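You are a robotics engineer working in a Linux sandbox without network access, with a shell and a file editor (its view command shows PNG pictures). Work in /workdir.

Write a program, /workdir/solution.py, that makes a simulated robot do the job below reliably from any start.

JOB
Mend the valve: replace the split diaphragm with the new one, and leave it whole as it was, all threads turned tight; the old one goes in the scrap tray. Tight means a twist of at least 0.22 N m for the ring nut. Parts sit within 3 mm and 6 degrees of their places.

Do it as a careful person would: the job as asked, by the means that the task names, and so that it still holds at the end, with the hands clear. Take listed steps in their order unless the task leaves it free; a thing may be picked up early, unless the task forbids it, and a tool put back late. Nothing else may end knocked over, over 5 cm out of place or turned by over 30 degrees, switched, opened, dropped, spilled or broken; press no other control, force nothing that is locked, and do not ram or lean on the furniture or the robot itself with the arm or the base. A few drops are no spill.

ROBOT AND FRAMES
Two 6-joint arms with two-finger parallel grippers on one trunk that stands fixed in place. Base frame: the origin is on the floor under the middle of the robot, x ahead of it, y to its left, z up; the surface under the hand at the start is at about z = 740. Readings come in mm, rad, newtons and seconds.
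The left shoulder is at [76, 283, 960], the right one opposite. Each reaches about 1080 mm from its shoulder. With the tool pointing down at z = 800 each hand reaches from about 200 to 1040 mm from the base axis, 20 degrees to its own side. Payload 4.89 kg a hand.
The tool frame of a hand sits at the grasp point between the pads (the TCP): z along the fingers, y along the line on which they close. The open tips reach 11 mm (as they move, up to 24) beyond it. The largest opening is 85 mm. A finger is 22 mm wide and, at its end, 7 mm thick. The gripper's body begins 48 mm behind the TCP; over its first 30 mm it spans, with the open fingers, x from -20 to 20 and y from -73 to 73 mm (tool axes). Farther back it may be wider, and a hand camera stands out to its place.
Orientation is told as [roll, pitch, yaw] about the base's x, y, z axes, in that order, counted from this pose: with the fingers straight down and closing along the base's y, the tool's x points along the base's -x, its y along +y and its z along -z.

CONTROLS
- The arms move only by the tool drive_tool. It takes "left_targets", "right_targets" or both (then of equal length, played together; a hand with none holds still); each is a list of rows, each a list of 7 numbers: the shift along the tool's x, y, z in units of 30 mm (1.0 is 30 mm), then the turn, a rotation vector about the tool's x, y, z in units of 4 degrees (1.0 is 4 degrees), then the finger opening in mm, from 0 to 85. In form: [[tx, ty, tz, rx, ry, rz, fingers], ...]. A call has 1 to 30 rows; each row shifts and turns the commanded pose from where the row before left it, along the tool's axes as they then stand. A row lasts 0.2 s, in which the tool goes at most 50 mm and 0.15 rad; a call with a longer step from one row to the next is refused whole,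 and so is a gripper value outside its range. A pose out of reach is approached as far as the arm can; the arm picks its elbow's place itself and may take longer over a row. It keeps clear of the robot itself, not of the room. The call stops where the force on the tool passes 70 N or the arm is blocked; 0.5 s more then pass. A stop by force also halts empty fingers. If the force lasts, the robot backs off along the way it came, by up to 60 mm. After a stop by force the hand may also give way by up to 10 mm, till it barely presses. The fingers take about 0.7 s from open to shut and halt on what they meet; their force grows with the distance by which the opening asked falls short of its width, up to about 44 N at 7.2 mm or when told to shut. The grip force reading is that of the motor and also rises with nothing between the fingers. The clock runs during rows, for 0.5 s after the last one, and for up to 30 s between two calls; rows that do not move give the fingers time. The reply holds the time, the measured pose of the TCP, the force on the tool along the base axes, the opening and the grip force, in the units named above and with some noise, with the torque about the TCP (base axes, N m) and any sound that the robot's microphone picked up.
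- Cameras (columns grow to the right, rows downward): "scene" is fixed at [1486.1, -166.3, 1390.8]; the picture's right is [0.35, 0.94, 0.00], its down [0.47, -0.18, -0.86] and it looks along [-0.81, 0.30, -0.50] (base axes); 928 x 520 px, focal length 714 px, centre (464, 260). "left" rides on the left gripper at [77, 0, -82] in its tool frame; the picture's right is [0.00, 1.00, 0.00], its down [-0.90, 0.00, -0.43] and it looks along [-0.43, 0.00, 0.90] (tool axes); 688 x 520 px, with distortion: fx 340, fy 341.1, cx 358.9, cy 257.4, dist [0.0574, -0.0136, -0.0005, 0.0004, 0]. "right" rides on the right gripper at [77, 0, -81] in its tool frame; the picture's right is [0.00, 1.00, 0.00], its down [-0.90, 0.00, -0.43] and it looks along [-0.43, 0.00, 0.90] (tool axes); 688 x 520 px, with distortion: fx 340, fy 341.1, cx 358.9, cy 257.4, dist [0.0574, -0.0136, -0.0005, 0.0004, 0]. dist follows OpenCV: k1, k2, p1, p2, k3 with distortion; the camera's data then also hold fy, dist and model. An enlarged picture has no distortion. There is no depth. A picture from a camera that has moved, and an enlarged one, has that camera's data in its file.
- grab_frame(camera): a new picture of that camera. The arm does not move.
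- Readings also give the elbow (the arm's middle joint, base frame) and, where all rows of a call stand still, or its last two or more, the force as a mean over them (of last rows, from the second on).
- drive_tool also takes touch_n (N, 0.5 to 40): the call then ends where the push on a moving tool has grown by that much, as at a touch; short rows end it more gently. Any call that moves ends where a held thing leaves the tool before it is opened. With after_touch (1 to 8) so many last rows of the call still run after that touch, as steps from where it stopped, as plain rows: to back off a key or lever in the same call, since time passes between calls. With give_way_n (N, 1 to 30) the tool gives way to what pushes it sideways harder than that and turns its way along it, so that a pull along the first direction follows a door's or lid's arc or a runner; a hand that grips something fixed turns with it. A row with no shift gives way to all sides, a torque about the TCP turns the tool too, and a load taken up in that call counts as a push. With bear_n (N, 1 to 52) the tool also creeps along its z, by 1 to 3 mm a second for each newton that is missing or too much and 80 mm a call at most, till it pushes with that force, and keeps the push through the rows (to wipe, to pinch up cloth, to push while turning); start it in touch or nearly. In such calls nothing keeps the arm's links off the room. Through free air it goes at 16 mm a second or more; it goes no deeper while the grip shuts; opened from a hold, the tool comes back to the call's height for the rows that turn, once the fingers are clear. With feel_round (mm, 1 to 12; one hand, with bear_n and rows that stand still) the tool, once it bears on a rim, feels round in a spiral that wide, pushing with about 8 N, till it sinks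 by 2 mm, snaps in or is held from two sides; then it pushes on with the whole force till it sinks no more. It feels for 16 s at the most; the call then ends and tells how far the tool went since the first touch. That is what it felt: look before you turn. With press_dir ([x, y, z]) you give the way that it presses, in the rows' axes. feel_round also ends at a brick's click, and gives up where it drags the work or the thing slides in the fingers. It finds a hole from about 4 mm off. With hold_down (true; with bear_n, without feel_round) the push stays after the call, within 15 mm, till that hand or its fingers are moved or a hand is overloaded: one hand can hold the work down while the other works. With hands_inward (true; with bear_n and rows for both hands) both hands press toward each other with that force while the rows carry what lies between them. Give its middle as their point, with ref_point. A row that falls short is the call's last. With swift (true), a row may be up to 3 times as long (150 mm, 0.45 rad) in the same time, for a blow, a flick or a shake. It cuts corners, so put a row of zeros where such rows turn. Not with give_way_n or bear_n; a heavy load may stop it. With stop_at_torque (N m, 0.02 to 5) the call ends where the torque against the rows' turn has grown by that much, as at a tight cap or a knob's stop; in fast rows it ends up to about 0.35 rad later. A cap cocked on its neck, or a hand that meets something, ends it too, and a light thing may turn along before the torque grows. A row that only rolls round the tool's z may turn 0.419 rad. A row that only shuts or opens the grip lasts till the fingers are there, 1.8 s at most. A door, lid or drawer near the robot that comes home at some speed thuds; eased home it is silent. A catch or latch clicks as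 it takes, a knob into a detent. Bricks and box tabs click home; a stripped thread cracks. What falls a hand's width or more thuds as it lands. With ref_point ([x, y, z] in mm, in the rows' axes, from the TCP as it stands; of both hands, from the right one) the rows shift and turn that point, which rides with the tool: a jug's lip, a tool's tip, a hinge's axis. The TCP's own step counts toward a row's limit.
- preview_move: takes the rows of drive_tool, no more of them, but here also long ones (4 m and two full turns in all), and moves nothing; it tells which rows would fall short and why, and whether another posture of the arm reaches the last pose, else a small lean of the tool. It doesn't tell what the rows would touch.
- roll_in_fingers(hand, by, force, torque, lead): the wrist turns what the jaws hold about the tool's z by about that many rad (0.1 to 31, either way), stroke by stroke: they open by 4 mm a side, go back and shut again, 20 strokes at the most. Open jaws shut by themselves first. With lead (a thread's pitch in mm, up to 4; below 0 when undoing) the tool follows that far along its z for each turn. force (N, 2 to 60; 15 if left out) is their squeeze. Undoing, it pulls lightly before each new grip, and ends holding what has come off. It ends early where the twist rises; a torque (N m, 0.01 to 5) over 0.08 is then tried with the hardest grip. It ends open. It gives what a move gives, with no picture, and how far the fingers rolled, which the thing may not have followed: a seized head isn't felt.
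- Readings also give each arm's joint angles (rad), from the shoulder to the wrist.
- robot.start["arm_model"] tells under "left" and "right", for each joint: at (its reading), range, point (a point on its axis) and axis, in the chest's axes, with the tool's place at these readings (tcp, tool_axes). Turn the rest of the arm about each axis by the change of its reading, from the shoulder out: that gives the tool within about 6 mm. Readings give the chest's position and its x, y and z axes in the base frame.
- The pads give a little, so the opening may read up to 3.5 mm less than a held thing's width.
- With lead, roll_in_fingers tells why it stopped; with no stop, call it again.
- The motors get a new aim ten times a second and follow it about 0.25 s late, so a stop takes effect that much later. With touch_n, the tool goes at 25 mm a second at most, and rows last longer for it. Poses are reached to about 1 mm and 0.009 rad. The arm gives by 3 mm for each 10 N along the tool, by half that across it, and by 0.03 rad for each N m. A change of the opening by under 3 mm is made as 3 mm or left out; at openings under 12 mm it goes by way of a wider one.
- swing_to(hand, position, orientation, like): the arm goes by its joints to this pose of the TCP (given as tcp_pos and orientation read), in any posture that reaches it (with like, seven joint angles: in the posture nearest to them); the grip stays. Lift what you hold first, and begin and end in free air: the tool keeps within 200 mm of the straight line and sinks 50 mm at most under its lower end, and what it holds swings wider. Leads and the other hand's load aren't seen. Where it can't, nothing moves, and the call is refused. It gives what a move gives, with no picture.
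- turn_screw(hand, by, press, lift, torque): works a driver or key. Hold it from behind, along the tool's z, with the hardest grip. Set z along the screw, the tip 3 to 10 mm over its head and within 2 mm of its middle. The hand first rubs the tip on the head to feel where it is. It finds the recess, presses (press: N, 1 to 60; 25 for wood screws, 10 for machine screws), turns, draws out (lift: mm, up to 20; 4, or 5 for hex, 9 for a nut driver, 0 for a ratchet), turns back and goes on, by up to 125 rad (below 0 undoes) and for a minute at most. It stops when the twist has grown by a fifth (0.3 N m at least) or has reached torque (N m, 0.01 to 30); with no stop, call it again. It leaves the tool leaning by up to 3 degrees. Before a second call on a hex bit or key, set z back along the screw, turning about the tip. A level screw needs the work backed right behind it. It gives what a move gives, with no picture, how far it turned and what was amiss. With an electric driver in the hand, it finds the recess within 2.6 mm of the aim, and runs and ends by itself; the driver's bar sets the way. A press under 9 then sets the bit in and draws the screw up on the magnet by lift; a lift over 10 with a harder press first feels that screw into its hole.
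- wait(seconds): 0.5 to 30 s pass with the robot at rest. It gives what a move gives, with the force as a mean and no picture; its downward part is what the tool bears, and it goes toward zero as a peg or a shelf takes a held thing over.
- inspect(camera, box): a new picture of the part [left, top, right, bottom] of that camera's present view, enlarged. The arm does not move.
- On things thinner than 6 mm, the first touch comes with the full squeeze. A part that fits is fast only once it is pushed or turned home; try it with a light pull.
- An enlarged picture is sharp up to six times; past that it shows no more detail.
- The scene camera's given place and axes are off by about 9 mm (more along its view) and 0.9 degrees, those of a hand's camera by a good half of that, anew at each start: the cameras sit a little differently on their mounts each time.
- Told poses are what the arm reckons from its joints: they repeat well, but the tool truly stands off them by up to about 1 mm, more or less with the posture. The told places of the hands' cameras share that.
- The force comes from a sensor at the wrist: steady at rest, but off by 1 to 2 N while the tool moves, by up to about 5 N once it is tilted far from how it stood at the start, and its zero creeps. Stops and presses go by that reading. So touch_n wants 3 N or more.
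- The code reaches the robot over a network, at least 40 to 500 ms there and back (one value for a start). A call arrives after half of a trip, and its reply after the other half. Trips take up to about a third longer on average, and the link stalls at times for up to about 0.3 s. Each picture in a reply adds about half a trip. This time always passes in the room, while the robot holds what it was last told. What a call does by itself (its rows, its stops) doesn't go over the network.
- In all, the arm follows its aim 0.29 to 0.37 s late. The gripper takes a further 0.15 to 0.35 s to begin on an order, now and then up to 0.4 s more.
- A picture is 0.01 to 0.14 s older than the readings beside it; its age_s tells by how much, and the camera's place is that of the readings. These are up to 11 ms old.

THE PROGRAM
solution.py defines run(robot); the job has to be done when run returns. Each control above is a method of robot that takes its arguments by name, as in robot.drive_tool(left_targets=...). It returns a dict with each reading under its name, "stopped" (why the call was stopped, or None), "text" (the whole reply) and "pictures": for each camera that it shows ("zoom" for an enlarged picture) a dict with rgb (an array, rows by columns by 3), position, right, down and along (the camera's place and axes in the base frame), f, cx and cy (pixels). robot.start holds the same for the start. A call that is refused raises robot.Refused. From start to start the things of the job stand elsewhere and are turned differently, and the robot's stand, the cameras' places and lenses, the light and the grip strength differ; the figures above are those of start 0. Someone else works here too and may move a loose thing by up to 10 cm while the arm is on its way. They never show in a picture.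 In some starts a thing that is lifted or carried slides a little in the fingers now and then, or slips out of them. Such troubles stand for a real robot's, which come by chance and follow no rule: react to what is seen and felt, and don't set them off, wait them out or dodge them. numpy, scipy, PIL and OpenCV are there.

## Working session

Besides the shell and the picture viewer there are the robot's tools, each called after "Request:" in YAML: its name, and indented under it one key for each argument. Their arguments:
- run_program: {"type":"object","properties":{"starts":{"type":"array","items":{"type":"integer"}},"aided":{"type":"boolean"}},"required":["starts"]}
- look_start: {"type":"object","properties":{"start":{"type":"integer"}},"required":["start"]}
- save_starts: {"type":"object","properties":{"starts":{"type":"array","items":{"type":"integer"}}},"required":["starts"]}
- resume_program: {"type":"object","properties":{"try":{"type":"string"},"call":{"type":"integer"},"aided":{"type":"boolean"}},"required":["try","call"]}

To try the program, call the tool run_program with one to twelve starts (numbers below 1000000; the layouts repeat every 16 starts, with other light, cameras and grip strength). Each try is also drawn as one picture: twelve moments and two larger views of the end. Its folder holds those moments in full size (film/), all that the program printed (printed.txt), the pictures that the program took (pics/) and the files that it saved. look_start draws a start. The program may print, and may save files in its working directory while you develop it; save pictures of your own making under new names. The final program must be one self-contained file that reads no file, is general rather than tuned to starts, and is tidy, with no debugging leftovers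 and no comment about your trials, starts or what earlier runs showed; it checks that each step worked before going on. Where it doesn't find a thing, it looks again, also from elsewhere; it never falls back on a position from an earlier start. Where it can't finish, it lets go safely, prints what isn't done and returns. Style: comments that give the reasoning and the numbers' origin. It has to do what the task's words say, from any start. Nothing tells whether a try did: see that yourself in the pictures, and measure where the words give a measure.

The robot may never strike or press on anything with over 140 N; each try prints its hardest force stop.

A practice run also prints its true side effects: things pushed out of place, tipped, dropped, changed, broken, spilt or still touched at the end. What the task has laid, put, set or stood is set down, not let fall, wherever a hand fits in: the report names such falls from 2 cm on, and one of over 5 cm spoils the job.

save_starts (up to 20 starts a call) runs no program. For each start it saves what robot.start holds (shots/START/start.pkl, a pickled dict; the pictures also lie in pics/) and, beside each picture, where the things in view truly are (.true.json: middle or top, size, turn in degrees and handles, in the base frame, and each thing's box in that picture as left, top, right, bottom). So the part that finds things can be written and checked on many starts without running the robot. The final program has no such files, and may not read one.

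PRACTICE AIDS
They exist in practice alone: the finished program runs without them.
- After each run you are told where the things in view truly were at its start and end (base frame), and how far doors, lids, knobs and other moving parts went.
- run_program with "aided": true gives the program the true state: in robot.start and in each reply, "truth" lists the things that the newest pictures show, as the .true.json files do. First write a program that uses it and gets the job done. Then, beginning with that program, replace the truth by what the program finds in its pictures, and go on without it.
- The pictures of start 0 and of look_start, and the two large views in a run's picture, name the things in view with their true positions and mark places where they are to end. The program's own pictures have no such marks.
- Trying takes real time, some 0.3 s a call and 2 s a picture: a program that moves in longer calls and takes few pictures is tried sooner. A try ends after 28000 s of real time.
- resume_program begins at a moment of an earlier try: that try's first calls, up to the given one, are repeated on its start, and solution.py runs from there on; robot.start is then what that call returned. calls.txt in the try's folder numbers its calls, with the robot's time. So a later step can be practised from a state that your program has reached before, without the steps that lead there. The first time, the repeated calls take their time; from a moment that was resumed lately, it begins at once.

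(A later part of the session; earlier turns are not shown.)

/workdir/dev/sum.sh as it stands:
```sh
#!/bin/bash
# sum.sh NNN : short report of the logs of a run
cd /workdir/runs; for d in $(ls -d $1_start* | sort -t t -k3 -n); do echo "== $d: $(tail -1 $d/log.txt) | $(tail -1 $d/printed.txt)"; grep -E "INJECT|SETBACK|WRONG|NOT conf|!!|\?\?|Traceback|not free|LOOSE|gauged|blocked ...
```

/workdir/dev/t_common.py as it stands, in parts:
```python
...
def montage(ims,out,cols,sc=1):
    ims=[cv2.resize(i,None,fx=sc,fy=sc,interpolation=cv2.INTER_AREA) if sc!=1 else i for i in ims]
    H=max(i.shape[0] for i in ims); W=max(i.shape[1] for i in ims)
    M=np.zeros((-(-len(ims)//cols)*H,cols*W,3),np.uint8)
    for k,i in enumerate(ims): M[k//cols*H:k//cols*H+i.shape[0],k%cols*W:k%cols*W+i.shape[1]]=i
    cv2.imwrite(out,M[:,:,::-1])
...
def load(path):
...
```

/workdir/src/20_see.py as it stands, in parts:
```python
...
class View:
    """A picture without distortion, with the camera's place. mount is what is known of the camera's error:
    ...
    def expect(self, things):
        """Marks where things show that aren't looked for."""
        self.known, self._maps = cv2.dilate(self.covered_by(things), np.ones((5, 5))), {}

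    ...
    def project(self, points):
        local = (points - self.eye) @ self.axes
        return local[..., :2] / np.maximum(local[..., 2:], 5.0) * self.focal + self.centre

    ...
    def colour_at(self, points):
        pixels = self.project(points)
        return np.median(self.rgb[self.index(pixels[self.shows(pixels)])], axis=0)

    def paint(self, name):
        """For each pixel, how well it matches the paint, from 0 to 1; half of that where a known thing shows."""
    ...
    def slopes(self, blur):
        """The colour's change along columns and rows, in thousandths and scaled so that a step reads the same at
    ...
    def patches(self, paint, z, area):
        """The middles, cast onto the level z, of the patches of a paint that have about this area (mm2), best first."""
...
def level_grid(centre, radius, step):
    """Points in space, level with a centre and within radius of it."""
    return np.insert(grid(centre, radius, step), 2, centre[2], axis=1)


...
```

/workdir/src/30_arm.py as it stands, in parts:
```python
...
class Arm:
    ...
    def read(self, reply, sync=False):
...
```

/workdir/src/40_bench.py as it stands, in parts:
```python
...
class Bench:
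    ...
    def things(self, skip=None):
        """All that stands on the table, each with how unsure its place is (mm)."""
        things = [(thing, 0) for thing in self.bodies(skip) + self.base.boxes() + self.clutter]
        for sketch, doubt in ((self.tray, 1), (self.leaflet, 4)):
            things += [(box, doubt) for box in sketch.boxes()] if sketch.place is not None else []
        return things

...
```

Request:
run_program:
  starts: [1,3,6,9,11,12,14,15]
  aided: true

```text
start 1: the program ran to its end; ended at 2172 s after 802 calls; force stops 0; side effects: none; picture: runs/022_start1/film.png
truly, at the start (base frame, mm): new diaphragm middle [774.0, 30.0, 754.0], turned 36.0 degrees; solenoid coil middle [900.0, 130.0, 823.0], turned 0.0 degrees; ring nut middle [900.0, 130.0, 795.0], turned 0.0 degrees; retaining cap middle [900.0, 130.0, 848.0], turned 0.0 degrees; scrap tray top [671.0, 138.0, 744.0], turned -31.0 degrees; leaflet middle [778.0, 407.0, 873.0], turned 3.0 degrees; scrap tray middle [671.0, 138.0, 751.0], turned -31.0 degrees
truly, at the end (base frame, mm): new diaphragm middle [900.0, 129.0, 801.0], turned 34.0 degrees; plunger middle [900.0, 129.0, 822.0], turned 74.0 degrees; guide tube middle [900.0, 129.0, 821.0], turned -32.0 degrees; solenoid coil middle [900.0, 129.0, 823.0], turned 0.0 degrees; ring nut middle [900.0, 130.0, 795.0], turned 110.0 degrees; retaining cap middle [900.0, 129.0, 848.0], turned 176.0 degrees; split diaphragm middle [672.0, 135.0, 757.0], turned 0.0 degrees; scrap tray top [671.0, 137.0, 744.0], turned -31.0 degrees; scrap tray middle [671.0, 137.0, 751.0], turned -31.0 degrees; leaflet middle [778.0, 407.0, 873.0], turned 3.0 degrees
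Setback: the cap slipped out of the fingers.
Setback: the cap slipped out of the fingers.
Setback: the cap slipped out of the fingers.
Setback: the guide tube slipped out of the fingers.
Setback: the plunger slipped out of the fingers.
Setback: the plunger slipped out of the fingers.
Setback: the plunger slipped out of the fingers.
Setback: the split diaphragm slipped out of the fingers.
Setback: the split diaphragm slipped out of the fingers.
Setback: the split diaphragm slipped out of the fingers.
The valve is mended.

start 3: the program ran to its end; ended at 2122 s after 690 calls; force stops 0; side effects: none; picture: runs/022_start3/film.png
truly, at the start (base frame, mm): new diaphragm middle [643.0, 191.0, 754.0], turned 145.0 degrees; solenoid coil middle [850.0, 180.0, 823.0], turned 0.0 degrees; ring nut middle [850.0, 180.0, 795.0], turned 0.0 degrees; retaining cap middle [850.0, 180.0, 848.0], turned 0.0 degrees; scrap tray top [550.0, 74.0, 744.0], turned -35.0 degrees; leaflet middle [728.0, 418.0, 873.0], turned -2.0 degrees; scrap tray middle [550.0, 74.0, 751.0], turned -35.0 degrees
truly, at the end (base frame, mm): new diaphragm middle [643.0, 191.0, 754.0], turned 145.0 degrees; plunger middle [806.0, -62.0, 754.0], turned -8.0 degrees; guide tube middle [720.0, 219.0, 769.0], turned -2.0 degrees; solenoid coil middle [754.0, 52.0, 758.0], turned 0.0 degrees; ring nut middle [660.0, 0.0, 750.0], turned 141.0 degrees; retaining cap middle [652.0, 86.0, 747.0], turned -141.0 degrees; split diaphragm middle [850.0, 179.0, 802.0], turned -2.0 degrees; scrap tray top [550.0, 74.0, 744.0], turned -35.0 degrees; scrap tray middle [550.0, 74.0, 751.0], turned -35.0 degrees; leaflet middle [728.0, 418.0, 873.0], turned -2.0 degrees
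Setback: the cap slipped out of the fingers.
Setback: the ring nut slipped out of the fingers.
Setback: the ring nut slipped out of the fingers.
Setback: the guide tube slipped out of the fingers.
Setback: the plunger slipped out of the fingers.
Setback: the plunger is nowhere to be seen.
Setback: the plunger is nowhere to be seen.
Setback: the plunger is nowhere to be seen.
Setback: the plunger is nowhere to be seen.
Not done: the new diaphragm isn't on the valve; the plunger isn't on the valve; the guide tube isn't on the valve; the ring nut isn't on the valve; the coil isn't on the valve; the cap isn't on the valve; the split diaphragm isn't in the scrap tray; the ring nut isn't tight.

start 6: the program ran to its end; ended at 1362 s after 403 calls; force stops 0; side effects: wv coil on the floor; picture: runs/022_start6/film.png
truly, at the start (base frame, mm): new diaphragm middle [689.0, 137.0, 754.0], turned 13.0 degrees; solenoid coil middle [900.0, 130.0, 823.0], turned 0.0 degrees; ring nut middle [900.0, 130.0, 795.0], turned 0.0 degrees; retaining cap middle [900.0, 130.0, 848.0], turned 0.0 degrees; scrap tray top [679.0, 9.0, 744.0], turned 106.0 degrees; leaflet middle [797.0, 386.0, 873.0], turned 21.0 degrees; scrap tray middle [679.0, 9.0, 751.0], turned 106.0 degrees
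truly, at the end (base frame, mm): new diaphragm middle [689.0, 137.0, 754.0], turned 13.0 degrees; guide tube middle [900.0, 130.0, 821.0], turned 0.0 degrees; ring nut middle [900.0, 130.0, 795.0], turned 0.0 degrees; retaining cap middle [771.0, 100.0, 747.0], turned 0.0 degrees; scrap tray top [679.0, 9.0, 744.0], turned 106.0 degrees; scrap tray middle [679.0, 9.0, 751.0], turned 106.0 degrees; leaflet middle [797.0, 386.0, 873.0], turned 21.0 degrees
Setback: the coil slipped out of the fingers.
Setback: the coil slipped out of the fingers.
Setback: the coil is nowhere to be seen.
Setback: the coil is nowhere to be seen.
Setback: the coil is nowhere to be seen.
Setback: the coil is nowhere to be seen.
Not done: the new diaphragm isn't on the valve; the coil isn't on the valve; the cap isn't on the valve; the split diaphragm isn't in the scrap tray.

start 9: the program ran to its end; ended at 2107 s after 780 calls; force stops 0; side effects: none; picture: runs/022_start9/film.png
truly, at the start (base frame, mm): new diaphragm middle [649.0, 71.0, 754.0], turned -127.0 degrees; solenoid coil middle [850.0, 180.0, 823.0], turned 0.0 degrees; ring nut middle [850.0, 180.0, 795.0], turned 0.0 degrees; retaining cap middle [850.0, 180.0, 848.0], turned 0.0 degrees; scrap tray top [542.0, 165.0, 744.0], turned -1.0 degrees; leaflet middle [878.0, 406.0, 873.0], turned 17.0 degrees
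truly, at the end (base frame, mm): guide tube middle [850.0, 179.0, 821.0], turned -45.0 degrees; solenoid coil middle [850.0, 179.0, 823.0], turned 1.0 degrees; ring nut middle [850.0, 180.0, 795.0], turned 110.0 degrees; retaining cap middle [850.0, 179.0, 848.0], turned 162.0 degrees; split diaphragm middle [541.0, 166.0, 757.0], turned 0.0 degrees; scrap tray top [542.0, 166.0, 744.0], turned -2.0 degrees; scrap tray middle [542.0, 166.0, 751.0], turned -2.0 degrees; leaflet middle [887.0, 403.0, 873.0], turned 18.0 degrees
Setback: the cap slipped out of the fingers.
Setback: the cap slipped out of the fingers.
Setback: the new diaphragm slipped out of the fingers.
Setback: the new diaphragm slipped out of the fingers.
Setback: the guide tube slipped out of the fingers.
Setback: the guide tube slipped out of the fingers.
Setback: the coil slipped out of the fingers.
The valve is mended.

start 11: the program ran to its end; ended at 811 s after 301 calls; force stops 0; side effects: none; picture: runs/022_start11/film.png
truly, at the start (base frame, mm): new diaphragm middle [800.0, -6.0, 754.0], turned -92.0 degrees; solenoid coil middle [900.0, 130.0, 823.0], turned 0.0 degrees; ring nut middle [900.0, 130.0, 795.0], turned 0.0 degrees; retaining cap middle [900.0, 130.0, 848.0], turned 0.0 degrees; scrap tray top [608.0, 153.0, 744.0], turned -27.0 degrees; scrap tray middle [608.0, 153.0, 751.0], turned -27.0 degrees; leaflet middle [794.0, 409.0, 873.0], turned 4.0 degrees
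truly, at the end (base frame, mm): new diaphragm middle [800.0, -6.0, 754.0], turned -92.0 degrees; plunger middle [868.0, 190.0, 747.0], turned 103.0 degrees; guide tube middle [751.0, -70.0, 769.0], turned 1.0 degrees; solenoid coil middle [770.0, 170.0, 758.0], turned 0.0 degrees; ring nut middle [720.0, 19.0, 750.0], turned 141.0 degrees; retaining cap middle [769.0, 90.0, 747.0], turned 0.0 degrees; split diaphragm middle [900.0, 130.0, 802.0], turned -1.0 degrees; scrap tray top [608.0, 153.0, 744.0], turned -27.0 degrees; scrap tray middle [608.0, 153.0, 751.0], turned -27.0 degrees; leaflet middle [794.0, 409.0, 873.0], turned 4.0 degrees
Setback: the ring nut slipped out of the fingers.
Setback: the guide tube slipped out of the fingers.
Setback: the guide tube slipped out of the fingers.
Setback: the plunger slipped out of the fingers.
Setback: the hand has no free way there.
Setback: the hand has no free way there.
Setback: the hand has no free way there.
Setback: the hand has no free way there.
Not done: the new diaphragm isn't on the valve; the plunger isn't on the valve; the guide tube isn't on the valve; the ring nut isn't on the valve; the coil isn't on the valve; the cap isn't on the valve; the split diaphragm isn't in the scrap tray; the ring nut isn't tight.

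start 12: the program ran to its end; ended at 1677 s after 623 calls; force stops 0; side effects: none; picture: runs/022_start12/film.png
truly, at the start (base frame, mm): new diaphragm middle [636.0, 52.0, 754.0], turned 122.0 degrees; solenoid coil middle [850.0, 130.0, 823.0], turned 0.0 degrees; ring nut middle [850.0, 130.0, 795.0], turned 0.0 degrees; retaining cap middle [850.0, 130.0, 848.0], turned 0.0 degrees; scrap tray top [748.0, -14.0, 744.0], turned 31.0 degrees; leaflet middle [860.0, 320.0, 873.0], turned 1.0 degrees; scrap tray middle [748.0, -14.0, 751.0], turned 31.0 degrees
truly, at the end (base frame, mm): solenoid coil middle [850.0, 130.0, 823.0], turned 30.0 degrees; ring nut middle [850.0, 130.0, 795.0], turned 135.0 degrees; retaining cap middle [850.0, 130.0, 848.0], turned 167.0 degrees; split diaphragm middle [743.0, -14.0, 753.0], turned -59.0 degrees; scrap tray top [748.0, -14.0, 744.0], turned 31.0 degrees; scrap tray middle [748.0, -14.0, 751.0], turned 31.0 degrees; leaflet middle [860.0, 320.0, 873.0], turned 1.0 degrees
Setback: the cap slipped out of the fingers.
Setback: the guide tube slipped out of the fingers.
Setback: the guide tube slipped out of the fingers.
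Setback: the split diaphragm slipped out of the fingers.
Setback: the split diaphragm slipped out of the fingers.
Setback: the new diaphragm slipped out of the fingers.
Setback: the cap slipped out of the fingers.
The valve is mended.

start 14: the program ran to its end; ended at 2141 s after 703 calls; force stops 0; side effects: none; picture: runs/022_start14/film.png
truly, at the start (base frame, mm): new diaphragm middle [805.0, 49.0, 754.0], turned 159.0 degrees; solenoid coil middle [900.0, 130.0, 823.0], turned 0.0 degrees; ring nut middle [900.0, 130.0, 795.0], turned 0.0 degrees; retaining cap middle [900.0, 130.0, 848.0], turned 0.0 degrees; scrap tray top [663.0, 60.0, 744.0], turned 114.0 degrees; scrap tray middle [663.0, 60.0, 751.0], turned 114.0 degrees
truly, at the end (base frame, mm): guide tube middle [901.0, 130.0, 821.0], turned 2.0 degrees; solenoid coil middle [900.0, 130.0, 823.0], turned 0.0 degrees; ring nut middle [900.0, 130.0, 795.0], turned 128.0 degrees; retaining cap middle [901.0, 130.0, 848.0], turned 1.0 degrees; split diaphragm middle [662.0, 61.0, 757.0], turned 0.0 degrees; scrap tray top [664.0, 60.0, 744.0], turned 114.0 degrees; scrap tray middle [664.0, 60.0, 751.0], turned 114.0 degrees; leaflet middle [908.0, 353.0, 873.0], turned -10.0 degrees
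Setback: the ring nut slipped out of the fingers.
Setback: the new diaphragm slipped out of the fingers.
Setback: the guide tube slipped out of the fingers.
Setback: the guide tube slipped out of the fingers.
Setback: the cap slipped out of the fingers.
Setback: the cap slipped out of the fingers.
The valve is mended.

start 15: the program ran to its end; ended at 2012 s after 559 calls; force stops 0; side effects: none; picture: runs/022_start15/film.png
truly, at the start (base frame, mm): new diaphragm middle [741.0, 90.0, 754.0], turned -31.0 degrees; solenoid coil middle [850.0, 180.0, 823.0], turned 0.0 degrees; ring nut middle [850.0, 180.0, 795.0], turned 0.0 degrees; retaining cap middle [850.0, 180.0, 848.0], turned 0.0 degrees; scrap tray top [601.0, 69.0, 744.0], turned -109.0 degrees; scrap tray middle [601.0, 69.0, 751.0], turned -109.0 degrees
truly, at the end (base frame, mm): new diaphragm middle [741.0, 90.0, 754.0], turned -31.0 degrees; guide tube middle [850.0, 180.0, 821.0], turned 0.0 degrees; solenoid coil middle [482.0, 294.0, 758.0], turned 46.0 degrees; ring nut middle [470.0, 600.0, 767.0], turned -72.0 degrees; retaining cap middle [721.0, 159.0, 747.0], turned 0.0 degrees; scrap tray top [601.0, 69.0, 744.0], turned -109.0 degrees; scrap tray middle [601.0, 69.0, 751.0], turned -109.0 degrees
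Setback: the coil slipped out of the fingers.
Setback: the coil slipped out of the fingers.
Setback: the ring nut slipped out of the fingers.
Setback: the ring nut is nowhere to be seen.
Setback: the ring nut is nowhere to be seen.
Setback: the ring nut is nowhere to be seen.
Setback: the ring nut is nowhere to be seen.
Not done: the new diaphragm isn't on the valve; the ring nut isn't on the valve; the coil isn't on the valve; the cap isn't on the valve; the split diaphragm isn't in the scrap tray; the ring nut isn't tight.
```

```bash
cd /workdir && dev/sum.sh 022 170 | head -230
```

```text
== 022_start1: end 802 calls, cpu 294 rss 368 | The valve is mended.
   #111 SETBACK it slipped out of the fingers at [770.1  68.7 902.4] stopped in row 11 (left hand): the held thing left the tool; the commanded pose  astray=True
   #141 INJECT cap
   #143 SETBACK it slipped out of the fingers at [695.1  40.  831.5]  astray=False
   #174 INJECT cap
   #176 SETBACK it slipped out of the fingers at [657.9  44.4 835.4]  astray=False
   #298 INJECT guide tube
   #300 SETBACK it slipped out of the fingers at [859.8 155.5 901.4]  astray=False
   #332 INJECT plunger
   #334 SETBACK it slipped out of the fingers at [900.2 129.3 873.6]  astray=False
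   #367 SETBACK it slipped out of the fingers at [800.6  -0.6 833.8] stopped in row 20 (left hand): the held thing left the tool; the commanded pose  astray=False
   #400 INJECT plunger
   #402 SETBACK it slipped out of the fingers at [725.6  12.8 834.3]  astray=False
   #432 hold yaw=-105 lean=0->0 LOOSE off=[ 0.2 -0.4  0.5] w=28.1
   #500 SETBACK it slipped out of the fingers at [766.  133.  859.6] stopped in row 9 (left hand): the held thing left the tool; the commanded pose i astray=True
   #531 INJECT split diaphragm
   #533 SETBACK it slipped out of the fingers at [794.2 133.2 848.2]  astray=False
   #565 INJECT split diaphragm
   #567 SETBACK it slipped out of the fingers at [732.6 133.  845.1]  astray=False
== 022_start3: end 690 calls, cpu 444 rss 377 | Not done: the new diaphragm isn't on the valve; the plunger isn't on the valve; the guide tube isn't on the valve; the ring nut isn't on the valve; the coil isn't on the valve; the cap isn't on the valve; the split diaphragm isn't in the scrap tray; the ring nut isn't tight.
   #50 INJECT cap
   #52 SETBACK it slipped out of the fingers at [778.1 157.7 903.7]  astray=False
   #111 INJECT ring nut
   #113 SETBACK it slipped out of the fingers at [850.4 179.8 907.3]  astray=False
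   #144 INJECT ring nut
   #146 SETBACK it slipped out of the fingers at [850.9 179.9 903.1]  astray=False
   #204 INJECT guide tube
   #206 SETBACK it slipped out of the fingers at [850.8 179.6 906.7]  astray=False
   #265 INJECT plunger
   #267 SETBACK it slipped out of the fingers at [792.3 129.3 870.7]  astray=False
    !! #274 solenoid coil moved [720.0, 139.0, 758.0] y0.0 -> [754.0, 52.0, 758.0] y0.0 t0
   #371 SETBACK the plunger is nowhere to be seen at [372.3 509.6 990.6]  astray=False
   #475 SETBACK the plunger is nowhere to be seen at [371.7 508.6 990.8]  astray=False
   #577 SETBACK the plunger is nowhere to be seen at [372.8 508.5 990.6]  astray=False
   #688 SETBACK the plunger is nowhere to be seen at [372.  509.4 991. ]  astray=False
== 022_start6: end 403 calls, cpu 451 rss 356 | Not done: the new diaphragm isn't on the valve; the coil isn't on the valve; the cap isn't on the valve; the split diaphragm isn't in the scrap tray.
   #71 INJECT coil
   #73 SETBACK it slipped out of the fingers at [900.9 130.2 911.6]  astray=False
   #105 INJECT coil
   #107 SETBACK it slipped out of the fingers at [855.9  86.4 910.2]  astray=False
   #182 SETBACK the coil is nowhere to be seen at [475.7 276.9 989.3]  astray=False
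   #255 SETBACK the coil is nowhere to be seen at [476.8 277.  991.1]  astray=False
   #328 SETBACK the coil is nowhere to be seen at [476.5 276.4 989.9]  astray=False
   #401 SETBACK the coil is nowhere to be seen at [474.8 276.8 991.5]  astray=False
== 022_start9: end 780 calls, cpu 247 rss 348 | The valve is mended.
   #50 INJECT cap
   #52 SETBACK it slipped out of the fingers at [778.1 156.4 902.7]  astray=False
   #152 INJECT cap
   #154 SETBACK it slipped out of the fingers at [597.3   3.7 836.1]  astray=False
    !! #233 leaflet moved [878.0, 406.0, 873.0] y17.0 -> [887.0, 403.0, 873.0] y18.0 t0
   #356 spot [541.2 159.7 744.4] not free
   #383 INJECT new diaphragm
   #385 SETBACK it slipped out of the fingers at [689.2  91.4 861.6]  astray=False
   #417 INJECT new diaphragm
   #419 SETBACK it slipped out of the fingers at [713.7 106.5 861.7]  astray=False
   #506 INJECT guide tube
   #508 SETBACK it slipped out of the fingers at [620.5  -3.5 903.8]  astray=False
   #545 INJECT guide tube
   #547 SETBACK it slipped out of the fingers at [624.  -29.9 845.4]  astray=False
   #695 INJECT coil
   #697 SETBACK it slipped out of the fingers at [770.   78.2 855.1]  astray=False
== 022_start11: end 301 calls, cpu 111 rss 383 | Not done: the new diaphragm isn't on the valve; the plunger isn't on the valve; the guide tube isn't on the valve; the ring nut isn't on the valve; the coil isn't on the valve; the cap isn't on the valve; the split diaphragm isn't in the scrap tray; the ring nut isn't tight.
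   #101 INJECT ring nut
   #103 SETBACK it slipped out of the fingers at [900.  130.4 906.5]  astray=False
   #161 INJECT guide tube
   #163 SETBACK it slipped out of the fingers at [900.3 131.9 906.1]  astray=False
   #194 INJECT guide tube
   #196 SETBACK it slipped out of the fingers at [900.4 130.4 902.5]  astray=False
   #257 INJECT plunger
   #259 SETBACK it slipped out of the fingers at [849.8 220.8 870.7]  astray=False
   #281 SETBACK the hand has no free way there at [867.9 190.2 799.6]  astray=False
   #287 SETBACK the hand has no free way there at [868.5 190.4 798.9]  astray=False
   #293 SETBACK the hand has no free way there at [868.7 190.4 798.9]  astray=False
   #299 SETBACK the hand has no free way there at [868.4 190.7 799. ]  astray=False
== 022_start12: end 623 calls, cpu 170 rss 341 | The valve is mended.
   #50 INJECT cap
   #52 SETBACK it slipped out of the fingers at [748.3 105.8 903.6]  astray=False
   #140 INJECT guide tube
   #142 SETBACK it slipped out of the fingers at [849.7 129.8 902.9]  astray=False
   #174 INJECT guide tube
    !! #175 solenoid coil moved [720.0, 100.0, 758.0] y4.0 -> [701.0, 93.0, 758.0] y29.0 t0
   #176 SETBACK it slipped out of the fingers at [788.9 113.2 903.3]  astray=False
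   #235 INJECT split diaphragm
   #237 SETBACK it slipped out of the fingers at [812.7  78.  860.1]  astray=False
   #267 hold yaw=-135 lean=0->0 LOOSE off=[-1.1 -0.4  0.1] w=24.8
   #268 INJECT split diaphragm
   #270 SETBACK it slipped out of the fingers at [804.1  46.1 840.1]  astray=False
   #301 hold yaw=-135 lean=0->0 LOOSE off=[0.3 0.1 1.6] w=24.8
   #340 INJECT new diaphragm
   #342 SETBACK it slipped out of the fingers at [677.9  68.2 860.6]  astray=False
   #519 NOT confirmed coil None truth [701, 93, 758] t0 n=2 [t0 s0.05 c0.20 sc-76 | t180 s0.05 c0.21 sc-77]
   #567 INJECT cap
   #569 SETBACK it slipped out of the fingers at [612.1 -22.7 872.8]  astray=False
== 022_start14: end 703 calls, cpu 245 rss 380 | The valve is mended.
    !! #32 new diaphragm moved [805.0, 49.0, 754.0] y159.0 -> [752.0, -22.0, 754.0] y154.0 t0
   #35 NOT confirmed new diaphragm None truth [752, -22, 754] t0 n=2 [t0 s0.01 c0.02 sc-31 | t180 s0.01 c0.02 sc-27]
   #169 INJECT ring nut
   #171 SETBACK it slipped out of the fingers at [899.7 129.5 906.7]  astray=False
   #286 spot [667.9  57.1 744.6] not free
   #310 INJECT new diaphragm
   #312 SETBACK it slipped out of the fingers at [752.6 -21.7 848.5]  astray=False
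   #396 INJECT guide tube
   #398 SETBACK it slipped out of the fingers at [570.5  -0.5 864.9]  astray=False
   #433 INJECT guide tube
   #435 SETBACK it slipped out of the fingers at [570.9  -0.5 893.3]  astray=False
   #608 INJECT cap
   #610 SETBACK it slipped out of the fingers at [771.3  89.5 890.3]  astray=False
   #645 INJECT cap
   #647 SETBACK it slipped out of the fingers at [791.5  99.3 905.8]  astray=False
== 022_start15: end 559 calls, cpu 575 rss 345 | Not done: the new diaphragm isn't on the valve; the ring nut isn't on the valve; the coil isn't on the valve; the cap isn't on the valve; the split diaphragm isn't in the scrap tray; the ring nut isn't tight.
   #74 INJECT coil
   #76 SETBACK it slipped out of the fingers at [850.9 178.4 915.1]  astray=False
   #108 INJECT coil
   #110 SETBACK it slipped out of the fingers at [806.8 191.3 910.7]  astray=False
   #220 INJECT ring nut
   #222 SETBACK it slipped out of the fingers at [792.9 196.6 899. ]  astray=False
   #308 SETBACK the ring nut is nowhere to be seen at [413.  386.6 990.6]  astray=False
   #391 SETBACK the ring nut is nowhere to be seen at [414.9 386.8 990.7]  astray=False
   #474 SETBACK the ring nut is nowhere to be seen at [412.3 386.9 990.5]  astray=False
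   #557 SETBACK the ring nut is nowhere to be seen at [413.  386.7 991.2]  astray=False
```

```bash
cd /workdir/runs && sed -n '/#265/,/#372/p' 022_start3/log.txt | cut -c1-220; ls 022_start3/*.pkl | head -30; echo; sed -n '/#257/,$p' 022_start11/log.txt | cut -c1-220; ls 022_start11/*.pkl; cat ../dev/t_common.py
```

```text
   #265 INJECT plunger
    #266 drive_tool t=767 p=[792.3, 129.3, 870.7] F=[0.8, 0.8, 0.2] w=0.0  ['heard: thud']
   #267 SETBACK it slipped out of the fingers at [792.3 129.3 870.7]  astray=False
#269 t=773 cpu=96 find plunger
    !! #274 solenoid coil moved [720.0, 139.0, 758.0] y0.0 -> [754.0, 52.0, 758.0] y0.0 t0
   #280 examine [792.3 129.3 870.7] [788.2 151.9 748.4] t88 sup=0.27 col=0.38 sc=-6  truth [806, -62, 754] t0 n=3
   #286 examine [850.6 179.6 740.8] [850.9 179.3 822.1] t0 sup=0.25 col=0.32 sc=-10  truth [806, -62, 754] t0 n=3
   #292 examine [795.6 221.6 740.8] [801.  188.4 780.3] t78 sup=0.24 col=0.17 sc=-9  truth [806, -62, 754] t0 n=3
   #298 examine [850.6 137.6 740.8] [851.8 147.3 758.9] t22 sup=0.15 col=0.42 sc=-27  truth [806, -62, 754] t0 n=3
   #304 examine [850.6 221.6 740.8] [823.3 200.1 788.9] t77 sup=0.21 col=0.32 sc=-16  truth [806, -62, 754] t0 n=3
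   #310 examine [905.6 137.6 740.8] [905.2 145.4 749.9] t91 sup=0.24 col=0.40 sc=-13  truth [806, -62, 754] t0 n=3
   #316 examine [905.6 221.6 740.8] [912.9 207.6 748.5] t92 sup=0.26 col=0.39 sc=-8  truth [806, -62, 754] t0 n=3
   #322 examine [521.1  91.7 740.8] [527.3 120.9 760.1] t128 sup=0.23 col=0.00 sc=-7  truth [806, -62, 754] t0 n=3
   #328 examine [561.6  62.4 740.8] [597.1  73.4 771.7] t43 sup=0.29 col=0.00 sc=-1  truth [806, -62, 754] t0 n=3
   #337 examine [758.7  38.2 752.8] [746.2  40.3 757.6] t8 sup=0.22 col=0.31 sc=-15  truth [806, -62, 754] t0 n=3
   #343 examine [740.1 218.5 752.8] [723.3 233.7 792.5] t10 sup=0.19 col=0.02 sc=-10  truth [806, -62, 754] t0 n=3
   #352 examine [767.5  56.6 752.8] [752.3  47.5 756.1] t35 sup=0.24 col=0.34 sc=-12  truth [806, -62, 754] t0 n=3
   #363 examine [ 538.8 -196.   752.8] [ 559.7 -213.9  747.6] t90 sup=0.12 col=0.35 sc=-37  truth [806, -62, 754] t0 n=3
   #371 SETBACK the plunger is nowhere to be seen at [372.3 509.6 990.6]  astray=False
#372 t=1099 cpu=182 find plunger
022_start3/examine_126.pkl
022_start3/examine_159.pkl
022_start3/examine_219.pkl
022_start3/examine_31.pkl
022_start3/examine_65.pkl
022_start3/setback_371.pkl
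022_start3/setback_475.pkl
022_start3/setback_577.pkl
022_start3/setback_688.pkl

   #257 INJECT plunger
    #258 drive_tool t=706 p=[849.8, 220.8, 870.7] F=[1.0, 0.7, 0.2] w=0.0  ['heard: thud']
   #259 SETBACK it slipped out of the fingers at [849.8 220.8 870.7]  astray=False
#261 t=712 cpu=84 find plunger
   #272 examine [866.9 190.6 751.6] [868.5 190.6 746. ] t89 sup=0.53 col=0.73 sc=76  truth [868, 190, 747] t90 n=3
   #276 ok plunger [868.3 190.4 746. ] t89 truth [868, 190, 747] t90 n=2 [t89 s0.64 c0.70 sc73 | t91 s0.48 c0.67 sc34]
#276 t=750 cpu=94 clear_away plunger
   #280 ok plunger [868.4 190.5 746.2] t90 truth [868, 190, 747] t90 n=2 [t90 s0.66 c0.70 sc82 | t90 s0.43 c0.68 sc27]
   #281 SETBACK the hand has no free way there at [867.9 190.2 799.6]  astray=False
#282 t=765 cpu=98 clear_away plunger
   #286 ok plunger [868.4 190.4 746.1] t89 truth [868, 190, 747] t90 n=2 [t89 s0.63 c0.70 sc74 | t90 s0.46 c0.67 sc31]
   #287 SETBACK the hand has no free way there at [868.5 190.4 798.9]  astray=False
#288 t=778 cpu=102 clear_away plunger
   #292 ok plunger [868.3 190.5 746. ] t89 truth [868, 190, 747] t90 n=2 [t89 s0.64 c0.71 sc76 | t91 s0.47 c0.68 sc32]
   #293 SETBACK the hand has no free way there at [868.7 190.4 798.9]  astray=False
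#294 t=792 cpu=106 clear_away plunger
   #298 ok plunger [868.2 190.4 746.2] t90 truth [868, 190, 747] t90 n=2 [t90 s0.64 c0.70 sc76 | t91 s0.43 c0.66 sc25]
   #299 SETBACK the hand has no free way there at [868.4 190.7 799. ]  astray=False
end 301 calls, cpu 110.616364422
end 301 calls, cpu 111 rss 383
022_start11/examine_116.pkl
022_start11/examine_176.pkl
022_start11/examine_209.pkl
022_start11/examine_272.pkl
022_start11/examine_31.pkl
022_start11/setback_281.pkl
022_start11/setback_287.pkl
022_start11/setback_293.pkl
022_start11/setback_299.pkl
import sys,glob,pickle,numpy as np,cv2
np.set_printoptions(precision=2,suppress=True,linewidth=200)
for f in sorted(glob.glob('/workdir/src/*.py')): exec(compile(open(f).read(),f,'exec'))
def tget(tr,name):
    for t in tr:
        if t['name']==name and 'centre' in t: return t
def montage(ims,out,cols,sc=1):
    ims=[cv2.resize(i,None,fx=sc,fy=sc,interpolation=cv2.INTER_AREA) if sc!=1 else i for i in ims]
    H=max(i.shape[0] for i in ims); W=max(i.shape[1] for i in ims)
    M=np.zeros((-(-len(ims)//cols)*H,cols*W,3),np.uint8)
    for k,i in enumerate(ims): M[k//cols*H:k//cols*H+i.shape[0],k%cols*W:k%cols*W+i.shape[1]]=i
    cv2.imwrite(out,M[:,:,::-1])
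def overlay(view,bodies,others=(),col=(0,255,0),im=None,spacing=1.0):
    im=view.rgb.copy() if im is None else im
    for b in bodies:
        P,T=b.outline(view.eye,spacing); ok=in_sight(P,view.eye,[*bodies,*others]); uv=view.project(P[ok])
        for u,v in uv[view.shows(uv)]: cv2.circle(im,(int(round(u*16)),int(round(v*16))),14,col,-1,cv2.LINE_AA,4)
    return im
def unplain(t):
    if t[0]=='B': return Body(globals()[t[1]] if t[1].isupper() else diaphragm_shape(t[1]),t[2],t[3])
    return Box(-t[1],t[1],t[2],t[3])
def unbare(d):
    v=View.__new__(View); v.__dict__.update(d); v._maps={}
    v.rgb=cv2.imdecode(d['rgb'],1); v.usable=cv2.imdecode(d['usable'],0); v.known=cv2.imdecode(d['known'],0); return v
_L=Links(pickle.load(open('/workdir/shots/0/start.pkl','rb')),'left')
def load(path):
    d=pickle.load(open(path,'rb')); s=d['state']; b=Bench(_L)
    b.table,b.outline,b.wall=s['table'],s['outline'],s['wall']
    for k,(p,y) in zip((b.base,b.tray,b.leaflet),s['sk']): k.place,k.yaw=p,y
    by={p.name:p for p in b.parts}
    for n,(body,lead) in s['parts'].items(): by[n].body=body and Body(by[n].shape,*body); by[n].lead=lead
    b.stack=[by[n] for n in s['stack']]; b.clutter=[unplain(c) for c in s['clutter']]
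    d['bench']=b; d['by']=by; d['views']=[unbare(v) for v in d.get('views',[])]
    if 'part' in d: d['part']=by[d['part']]
    return d
```

```bash
cd /workdir/runs && for f in */log.txt; do awk -v f=$f '/INJECT/{inj=1} /clear_away|fit /{step=$0} /hold yaw/{hold=$0} /SETBACK it slipped/{ if(!inj) print f, step, $0; inj=0}' $f; done | cut -c1-200
```

```text
014_start11/log.txt #212 t=560 cpu=23 fit plunger    #227 SETBACK it slipped out of the fingers at [790.2  60.4 845.6] stopped in row 6 (left hand): the held thing left the tool; the commanded pose i 
014_start11/log.txt #850 t=2348 cpu=291 fit cap    #865 SETBACK it slipped out of the fingers at [900.8 221.  869.5] stopped in row 7 (left hand): the held thing left the tool; the commanded pose i as
015_start0/log.txt #272 t=751 cpu=43 fit guide tube    #287 SETBACK it slipped out of the fingers at [669.8 133.1 867.1] stopped in row 6 (left hand): the held thing left the tool; the commanded pose 
015_start0/log.txt #308 t=849 cpu=58 fit guide tube    #325 SETBACK it slipped out of the fingers at [635.9 148.2 834.4] stopped in row 8 (left hand): the held thing left the tool; the commanded pose 
018_start18/log.txt #208 t=685 cpu=97 clear_away guide tube    #224 SETBACK it slipped out of the fingers at [638.6 -59.5 901.7] stopped in row 23 (left hand): the held thing left the tool; the comman
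018_start18/log.txt #611 t=1684 cpu=167 fit guide tube    #623 SETBACK it slipped out of the fingers at [589.3 -83.1 856.3] stopped in row 5 (left hand): the held thing left the tool; the commanded po
022_start1/log.txt #98 t=323 cpu=103 clear_away cap    #111 SETBACK it slipped out of the fingers at [770.1  68.7 902.4] stopped in row 11 (left hand): the held thing left the tool; the commanded pose
022_start1/log.txt #351 t=1036 cpu=186 clear_away plunger    #367 SETBACK it slipped out of the fingers at [800.6  -0.6 833.8] stopped in row 20 (left hand): the held thing left the tool; the commande
022_start1/log.txt #486 t=1353 cpu=223 clear_away split diaphragm    #500 SETBACK it slipped out of the fingers at [766.  133.  859.6] stopped in row 9 (left hand): the held thing left the tool; the c
```

```bash
cd /workdir/runs && ls 022_start3/pics | wc -l; ls 022_start3/pics | sed -n 1,400p | tr '\n' ' ' | cut -c1-3000; sed -n 265,372p 022_start3/calls.txt | cut -c1-150 | grep -n grab
```

```text
564
000_left.json 000_left.png 000_right.json 000_right.png 000_scene.json 000_scene.png 002_scene.json 002_scene.png 005_left.json 005_left.png 007_zoom.json 007_zoom.png 010_zoom.json 010_zoom.png 014_zoom.json 014_zoom.png 017_zoom.json 017_zoom.png 019_zoom.json 019_zoom.png 027_scene.json 027_scene.png 031_left.json 031_left.png 033_zoom.json 033_zoom.png 036_zoom.json 036_zoom.png 040_zoom.json 040_zoom.png 043_zoom.json 043_zoom.png 046_zoom.json 046_zoom.png 049_zoom.json 049_zoom.png 051_zoom.json 051_zoom.png 052_scene.json 052_scene.png 072_scene.json 072_scene.png 075_left.json 075_left.png 078_zoom.json 078_zoom.png 080_zoom.json 080_zoom.png 084_zoom.json 084_zoom.png 087_zoom.json 087_zoom.png 089_zoom.json 089_zoom.png 092_zoom.json 092_zoom.png 094_zoom.json 094_zoom.png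 096_zoom.json 096_zoom.png 099_zoom.json 099_zoom.png 100_scene.json 100_scene.png 113_zoom.json 113_zoom.png 122_zoom.json 122_zoom.png 124_zoom.json 124_zoom.png 127_zoom.json 127_zoom.png 128_scene.json 128_scene.png 145_scene.json 145_scene.png 148_left.json 148_left.png 150_zoom.json 150_zoom.png 152_zoom.json 152_zoom.png 156_zoom.json 156_zoom.png 158_zoom.json 158_zoom.png 160_zoom.json 160_zoom.png 162_zoom.json 162_zoom.png 165_zoom.json 165_zoom.png 166_scene.json 166_scene.png 181_scene.json 181_scene.png 184_left.json 184_left.png 186_zoom.json 186_zoom.png 188_zoom.json 188_zoom.png 191_zoom.json 191_zoom.png 194_zoom.json 194_zoom.png 196_zoom.json 196_zoom.png 198_zoom.json 198_zoom.png 200_zoom.json 200_zoom.png 201_scene.json 201_scene.png 214_zoom.json 214_zoom.png 222_zoom.json 222_zoom.png 224_zoom.json 224_zoom.png 226_zoom.json 226_zoom.png 228_zoom.json 228_zoom.png 231_zoom.json 231_zoom.png 232_scene.json 232_scene.png 244_scene.json 244_scene.png 247_left.json 247_left.png 249_zoom.json 249_zoom.png 251_zoom.json 251_zoom.png 254_zoom.json 254_zoom.png 257_zoom.json 257_zoom.png 259_zoom.json 259_zoom.png 261_zoom.json 261_zoom.png 263_zoom.json 263_zoom.png 264_scene.json 264_scene.png 275_zoom.json 275_zoom.png 284_zoom.json 284_zoom.png 286_zoom.json 286_zoom.png 288_zoom.json 288_zoom.png 290_zoom.json 290_zoom.png 292_zoom.json 292_zoom.png 293_scene.json 293_scene.png 307_scene.json 307_scene.png 310_left.json 310_left.png 312_zoom.json 312_zoom.png 314_zoom.json 314_zoom.png 317_zoom.json 317_zoom.png 319_zoom.json 319_zoom.png 321_zoom.json 321_zoom.png 324_zoom.json 324_zoom.png 326_zoom.json 326_zoom.png 328_zoom.json 328_zoom.png 330_zoom.json 330_zoom.png 332_zoom.json 332_zoom.png 334_zoom.json 334_zoom.png 336_zoom.json 336_zoom.png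 339_zoom.json 339_zoom.png 341_zoom.json 341_zoom.png 343_zoom.json 343_zoom.png 345_zoom.json 345_zoom.png 347_zoom.json 347_zoom.png 349_zoom.json 349_zoom.png 351_zoom.json 351_zoom.png 354_zoom.json 354_zoom.png 356_zoom.json 356_zoom.png 358_zoom.json 358_zoom.png 360_zoom.json 360_zoom.png 362_zoom.json 362_zoom.png 364_zoom.json 364_zoom.png 366_zoom.json 366_zoom.png 368_zoom.json 368_zoom.
6:270 773.5 s grab_frame
9:273 780.1 s grab_frame
66:330 972.9 s grab_frame
81:345 1022.7 s grab_frame
90:354 1052.0 s grab_frame
92:356 1055.8 s grab_frame
101:365 1086.0 s grab_frame
103:367 1090.5 s grab_frame
105:369 1093.8 s grab_frame
107:371 1097.3 s grab_frame
```

```bash
cd /workdir/runs && ls 022_start3/pics | grep -E "left.png|scene.png" | tr '\n' ' '; python - <<'E'
exec(open('/workdir/dev/t_common.py').read())
import glob
fs=[f for f in sorted(glob.glob('/workdir/runs/022_start3/pics/*_left.png')) if int(f.split('/')[-1][:3])>=307][:5]+['/workdir/runs/022_start3/pics/307_scene.png']
print(fs)
montage([cv2.imread(f)[:,:,::-1] for f in fs],'/workdir/my/m.png',3,0.9)
E
```

```text
000_left.png 000_scene.png 002_scene.png 005_left.png 027_scene.png 031_left.png 052_scene.png 072_scene.png 075_left.png 100_scene.png 128_scene.png 145_scene.png 148_left.png 166_scene.png 181_scene.png 184_left.png 201_scene.png 232_scene.png 244_scene.png 247_left.png 264_scene.png 293_scene.png 307_scene.png 310_left.png 371_left.png 386_left.png 396_left.png 398_left.png 408_left.png 410_left.png 412_left.png 414_left.png 416_scene.png 418_left.png 484_left.png 486_left.png 488_left.png 500_left.png 509_left.png 518_left.png 520_left.png 522_left.png 524_scene.png 526_left.png 591_left.png 593_left.png 595_left.png 605_left.png 614_left.png 623_left.png 625_left.png 627_left.png 629_scene.png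 631_left.png 696_left.png 705_left.png 707_left.png 718_left.png 728_left.png 737_left.png 739_left.png 741_left.png ['/workdir/runs/022_start3/pics/310_left.png', '/workdir/runs/022_start3/pics/371_left.png', '/workdir/runs/022_start3/pics/386_left.png', '/workdir/runs/022_start3/pics/396_left.png', '/workdir/runs/022_start3/pics/398_left.png', '/workdir/runs/022_start3/pics/307_scene.png']
```

View /workdir/my/m.png

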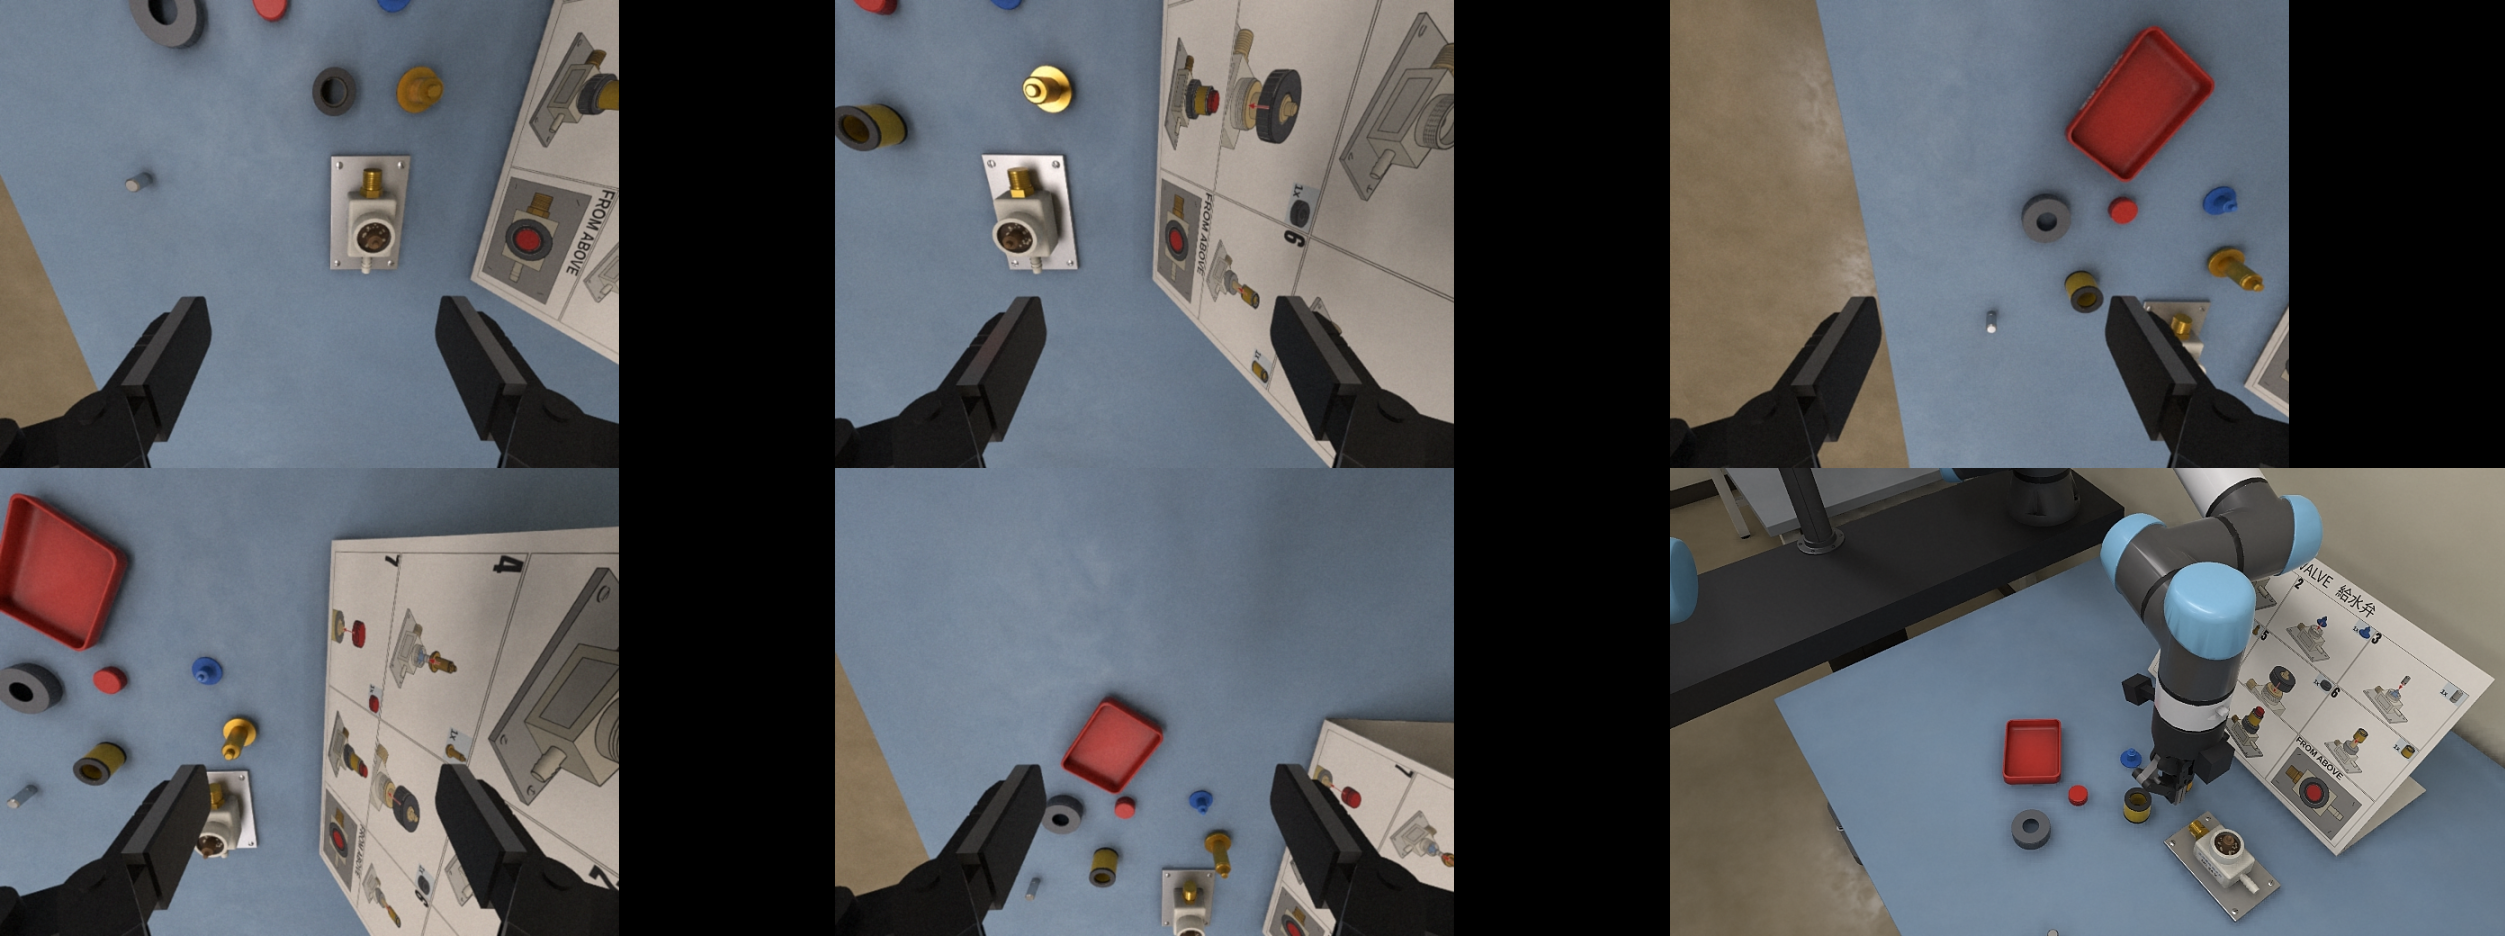

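```bash
cd /workdir && cat > dev/t_pic.py <<'E'
exec(open('/workdir/dev/t_common.py').read())
import json
def pic(path):
    d=json.load(open(path.replace('.png','.json'))); d['rgb']=cv2.imread(path)[:,:,::-1].copy(); return d
E
python - <<'E'
exec(open('/workdir/dev/t_pic.py').read())
d=load('/workdir/runs/022_start3/setback_371.pkl'); b=d['bench']
v0=View(pic('/workdir/runs/022_start3/pics/005_left.png'),np.zeros(6)); tc=v0.colour_at(level_grid(b.base.place-[0,100,0],200,10)); print(tc)
ims=[]
for n in (310,386,396):
    v=View(pic(f'/workdir/runs/022_start3/pics/{n}_left.png'),np.zeros(6),tc)
    v.expect(t for t,_ in b.things(b.plunger))
    p=v.paint('steel'); uv=v.project(np.array([806,-62,768.])).astype(int); print(uv)
    s=np.s_[uv[1]-12:uv[1]+13:3,uv[0]-12:uv[0]+13:3]
    print(p[s]); print(v._maps['tint'][uv[1],uv[0]])
    print([x for x in v.patches('steel',752,250)][:5])
    dx,dy=v.slopes(1); e=np.sqrt((np.float32(dx)**2+np.float32(dy)**2).sum(2))
    im=v.rgb.copy(); im[v.known>0]//=2
    ims+= [im, np.dstack([np.uint8(np.clip(e/1.5,0,255)),np.uint8(255*p),np.uint8(e>120)*255])]
montage(ims,'/workdir/my/m.png',2,0.9)
E
```

```text
[124. 139. 156.]
[153 204]
[[0.05 0.04 0.04 0.04 0.03 0.03 0.04 0.04 0.05]
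 [0.05 0.04 0.04 0.04 0.03 0.02 0.03 0.04 0.06]
 [0.04 0.05 0.07 0.07 0.06 0.03 0.02 0.03 0.07]
 [0.04 0.15 0.66 0.81 0.65 0.16 0.03 0.03 0.03]
 [0.05 0.44 0.95 0.95 0.98 0.89 0.11 0.03 0.03]
 [0.06 0.49 0.95 0.96 0.97 0.98 0.41 0.04 0.04]
 [0.05 0.19 0.82 0.96 0.96 0.98 0.33 0.05 0.05]
 [0.05 0.07 0.21 0.49 0.6  0.41 0.1  0.05 0.05]
 [0.06 0.05 0.06 0.07 0.08 0.06 0.05 0.05 0.05]]
[ 0.16 -0.15 -0.08]
[array([812.69, -74.17, 752.  ]), array([ 941.81, -203.98,  752.  ]), array([1237.33, -141.26,  752.  ]), array([1235.75,  398.25,  752.  ])]
[357 361]
[[0.04 0.04 0.04 0.07 0.1  0.03 0.05 0.05 0.04]
 [0.04 0.04 0.04 0.03 0.03 0.03 0.04 0.04 0.04]
 [0.04 0.04 0.04 0.02 0.02 0.02 0.03 0.03 0.04]
 [0.04 0.05 0.06 0.09 0.14 0.07 0.04 0.03 0.04]
 [0.05 0.05 0.19 0.68 0.78 0.72 0.11 0.04 0.04]
 [0.05 0.06 0.37 0.78 0.77 0.81 0.22 0.04 0.03]
 [0.05 0.05 0.18 0.64 0.69 0.57 0.11 0.04 0.03]
 [0.05 0.04 0.05 0.12 0.16 0.1  0.05 0.04 0.04]
 [0.06 0.05 0.06 0.06 0.05 0.05 0.04 0.04 0.04]]
[ 0.12 -0.11  0.16]
[array([1056.43, -330.24,  752.  ]), array([770.5 ,  56.82, 752.  ]), array([824.06, -62.95, 752.  ]), array([1053.61,  214.18,  752.  ])]
[ 32 364]
[[0.03 0.03 0.04 0.04 0.04 0.03 0.04 0.06 0.07]
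 [0.04 0.03 0.04 0.04 0.03 0.03 0.03 0.04 0.04]
 [0.04 0.04 0.04 0.03 0.02 0.02 0.03 0.03 0.03]
 [0.04 0.05 0.06 0.05 0.03 0.02 0.03 0.03 0.03]
 [0.05 0.21 0.64 0.66 0.3  0.04 0.02 0.02 0.04]
 [0.07 0.49 0.94 0.95 0.99 0.4  0.04 0.04 0.04]
 [0.06 0.23 0.75 0.89 0.94 0.51 0.06 0.06 0.05]
 [0.05 0.06 0.15 0.29 0.25 0.11 0.07 0.05 0.05]
 [0.05 0.05 0.05 0.06 0.06 0.06 0.06 0.05 0.06]]
[ 0.06 -0.07 -0.29]
[array([930.38, 123.15, 752.  ]), array([1044.5 ,   50.97,  752.  ]), array([511.83, 527.87, 752.  ]), array([826.11, -88.05, 752.  ]), array([552.88, 326.31, 752.  ])]
```

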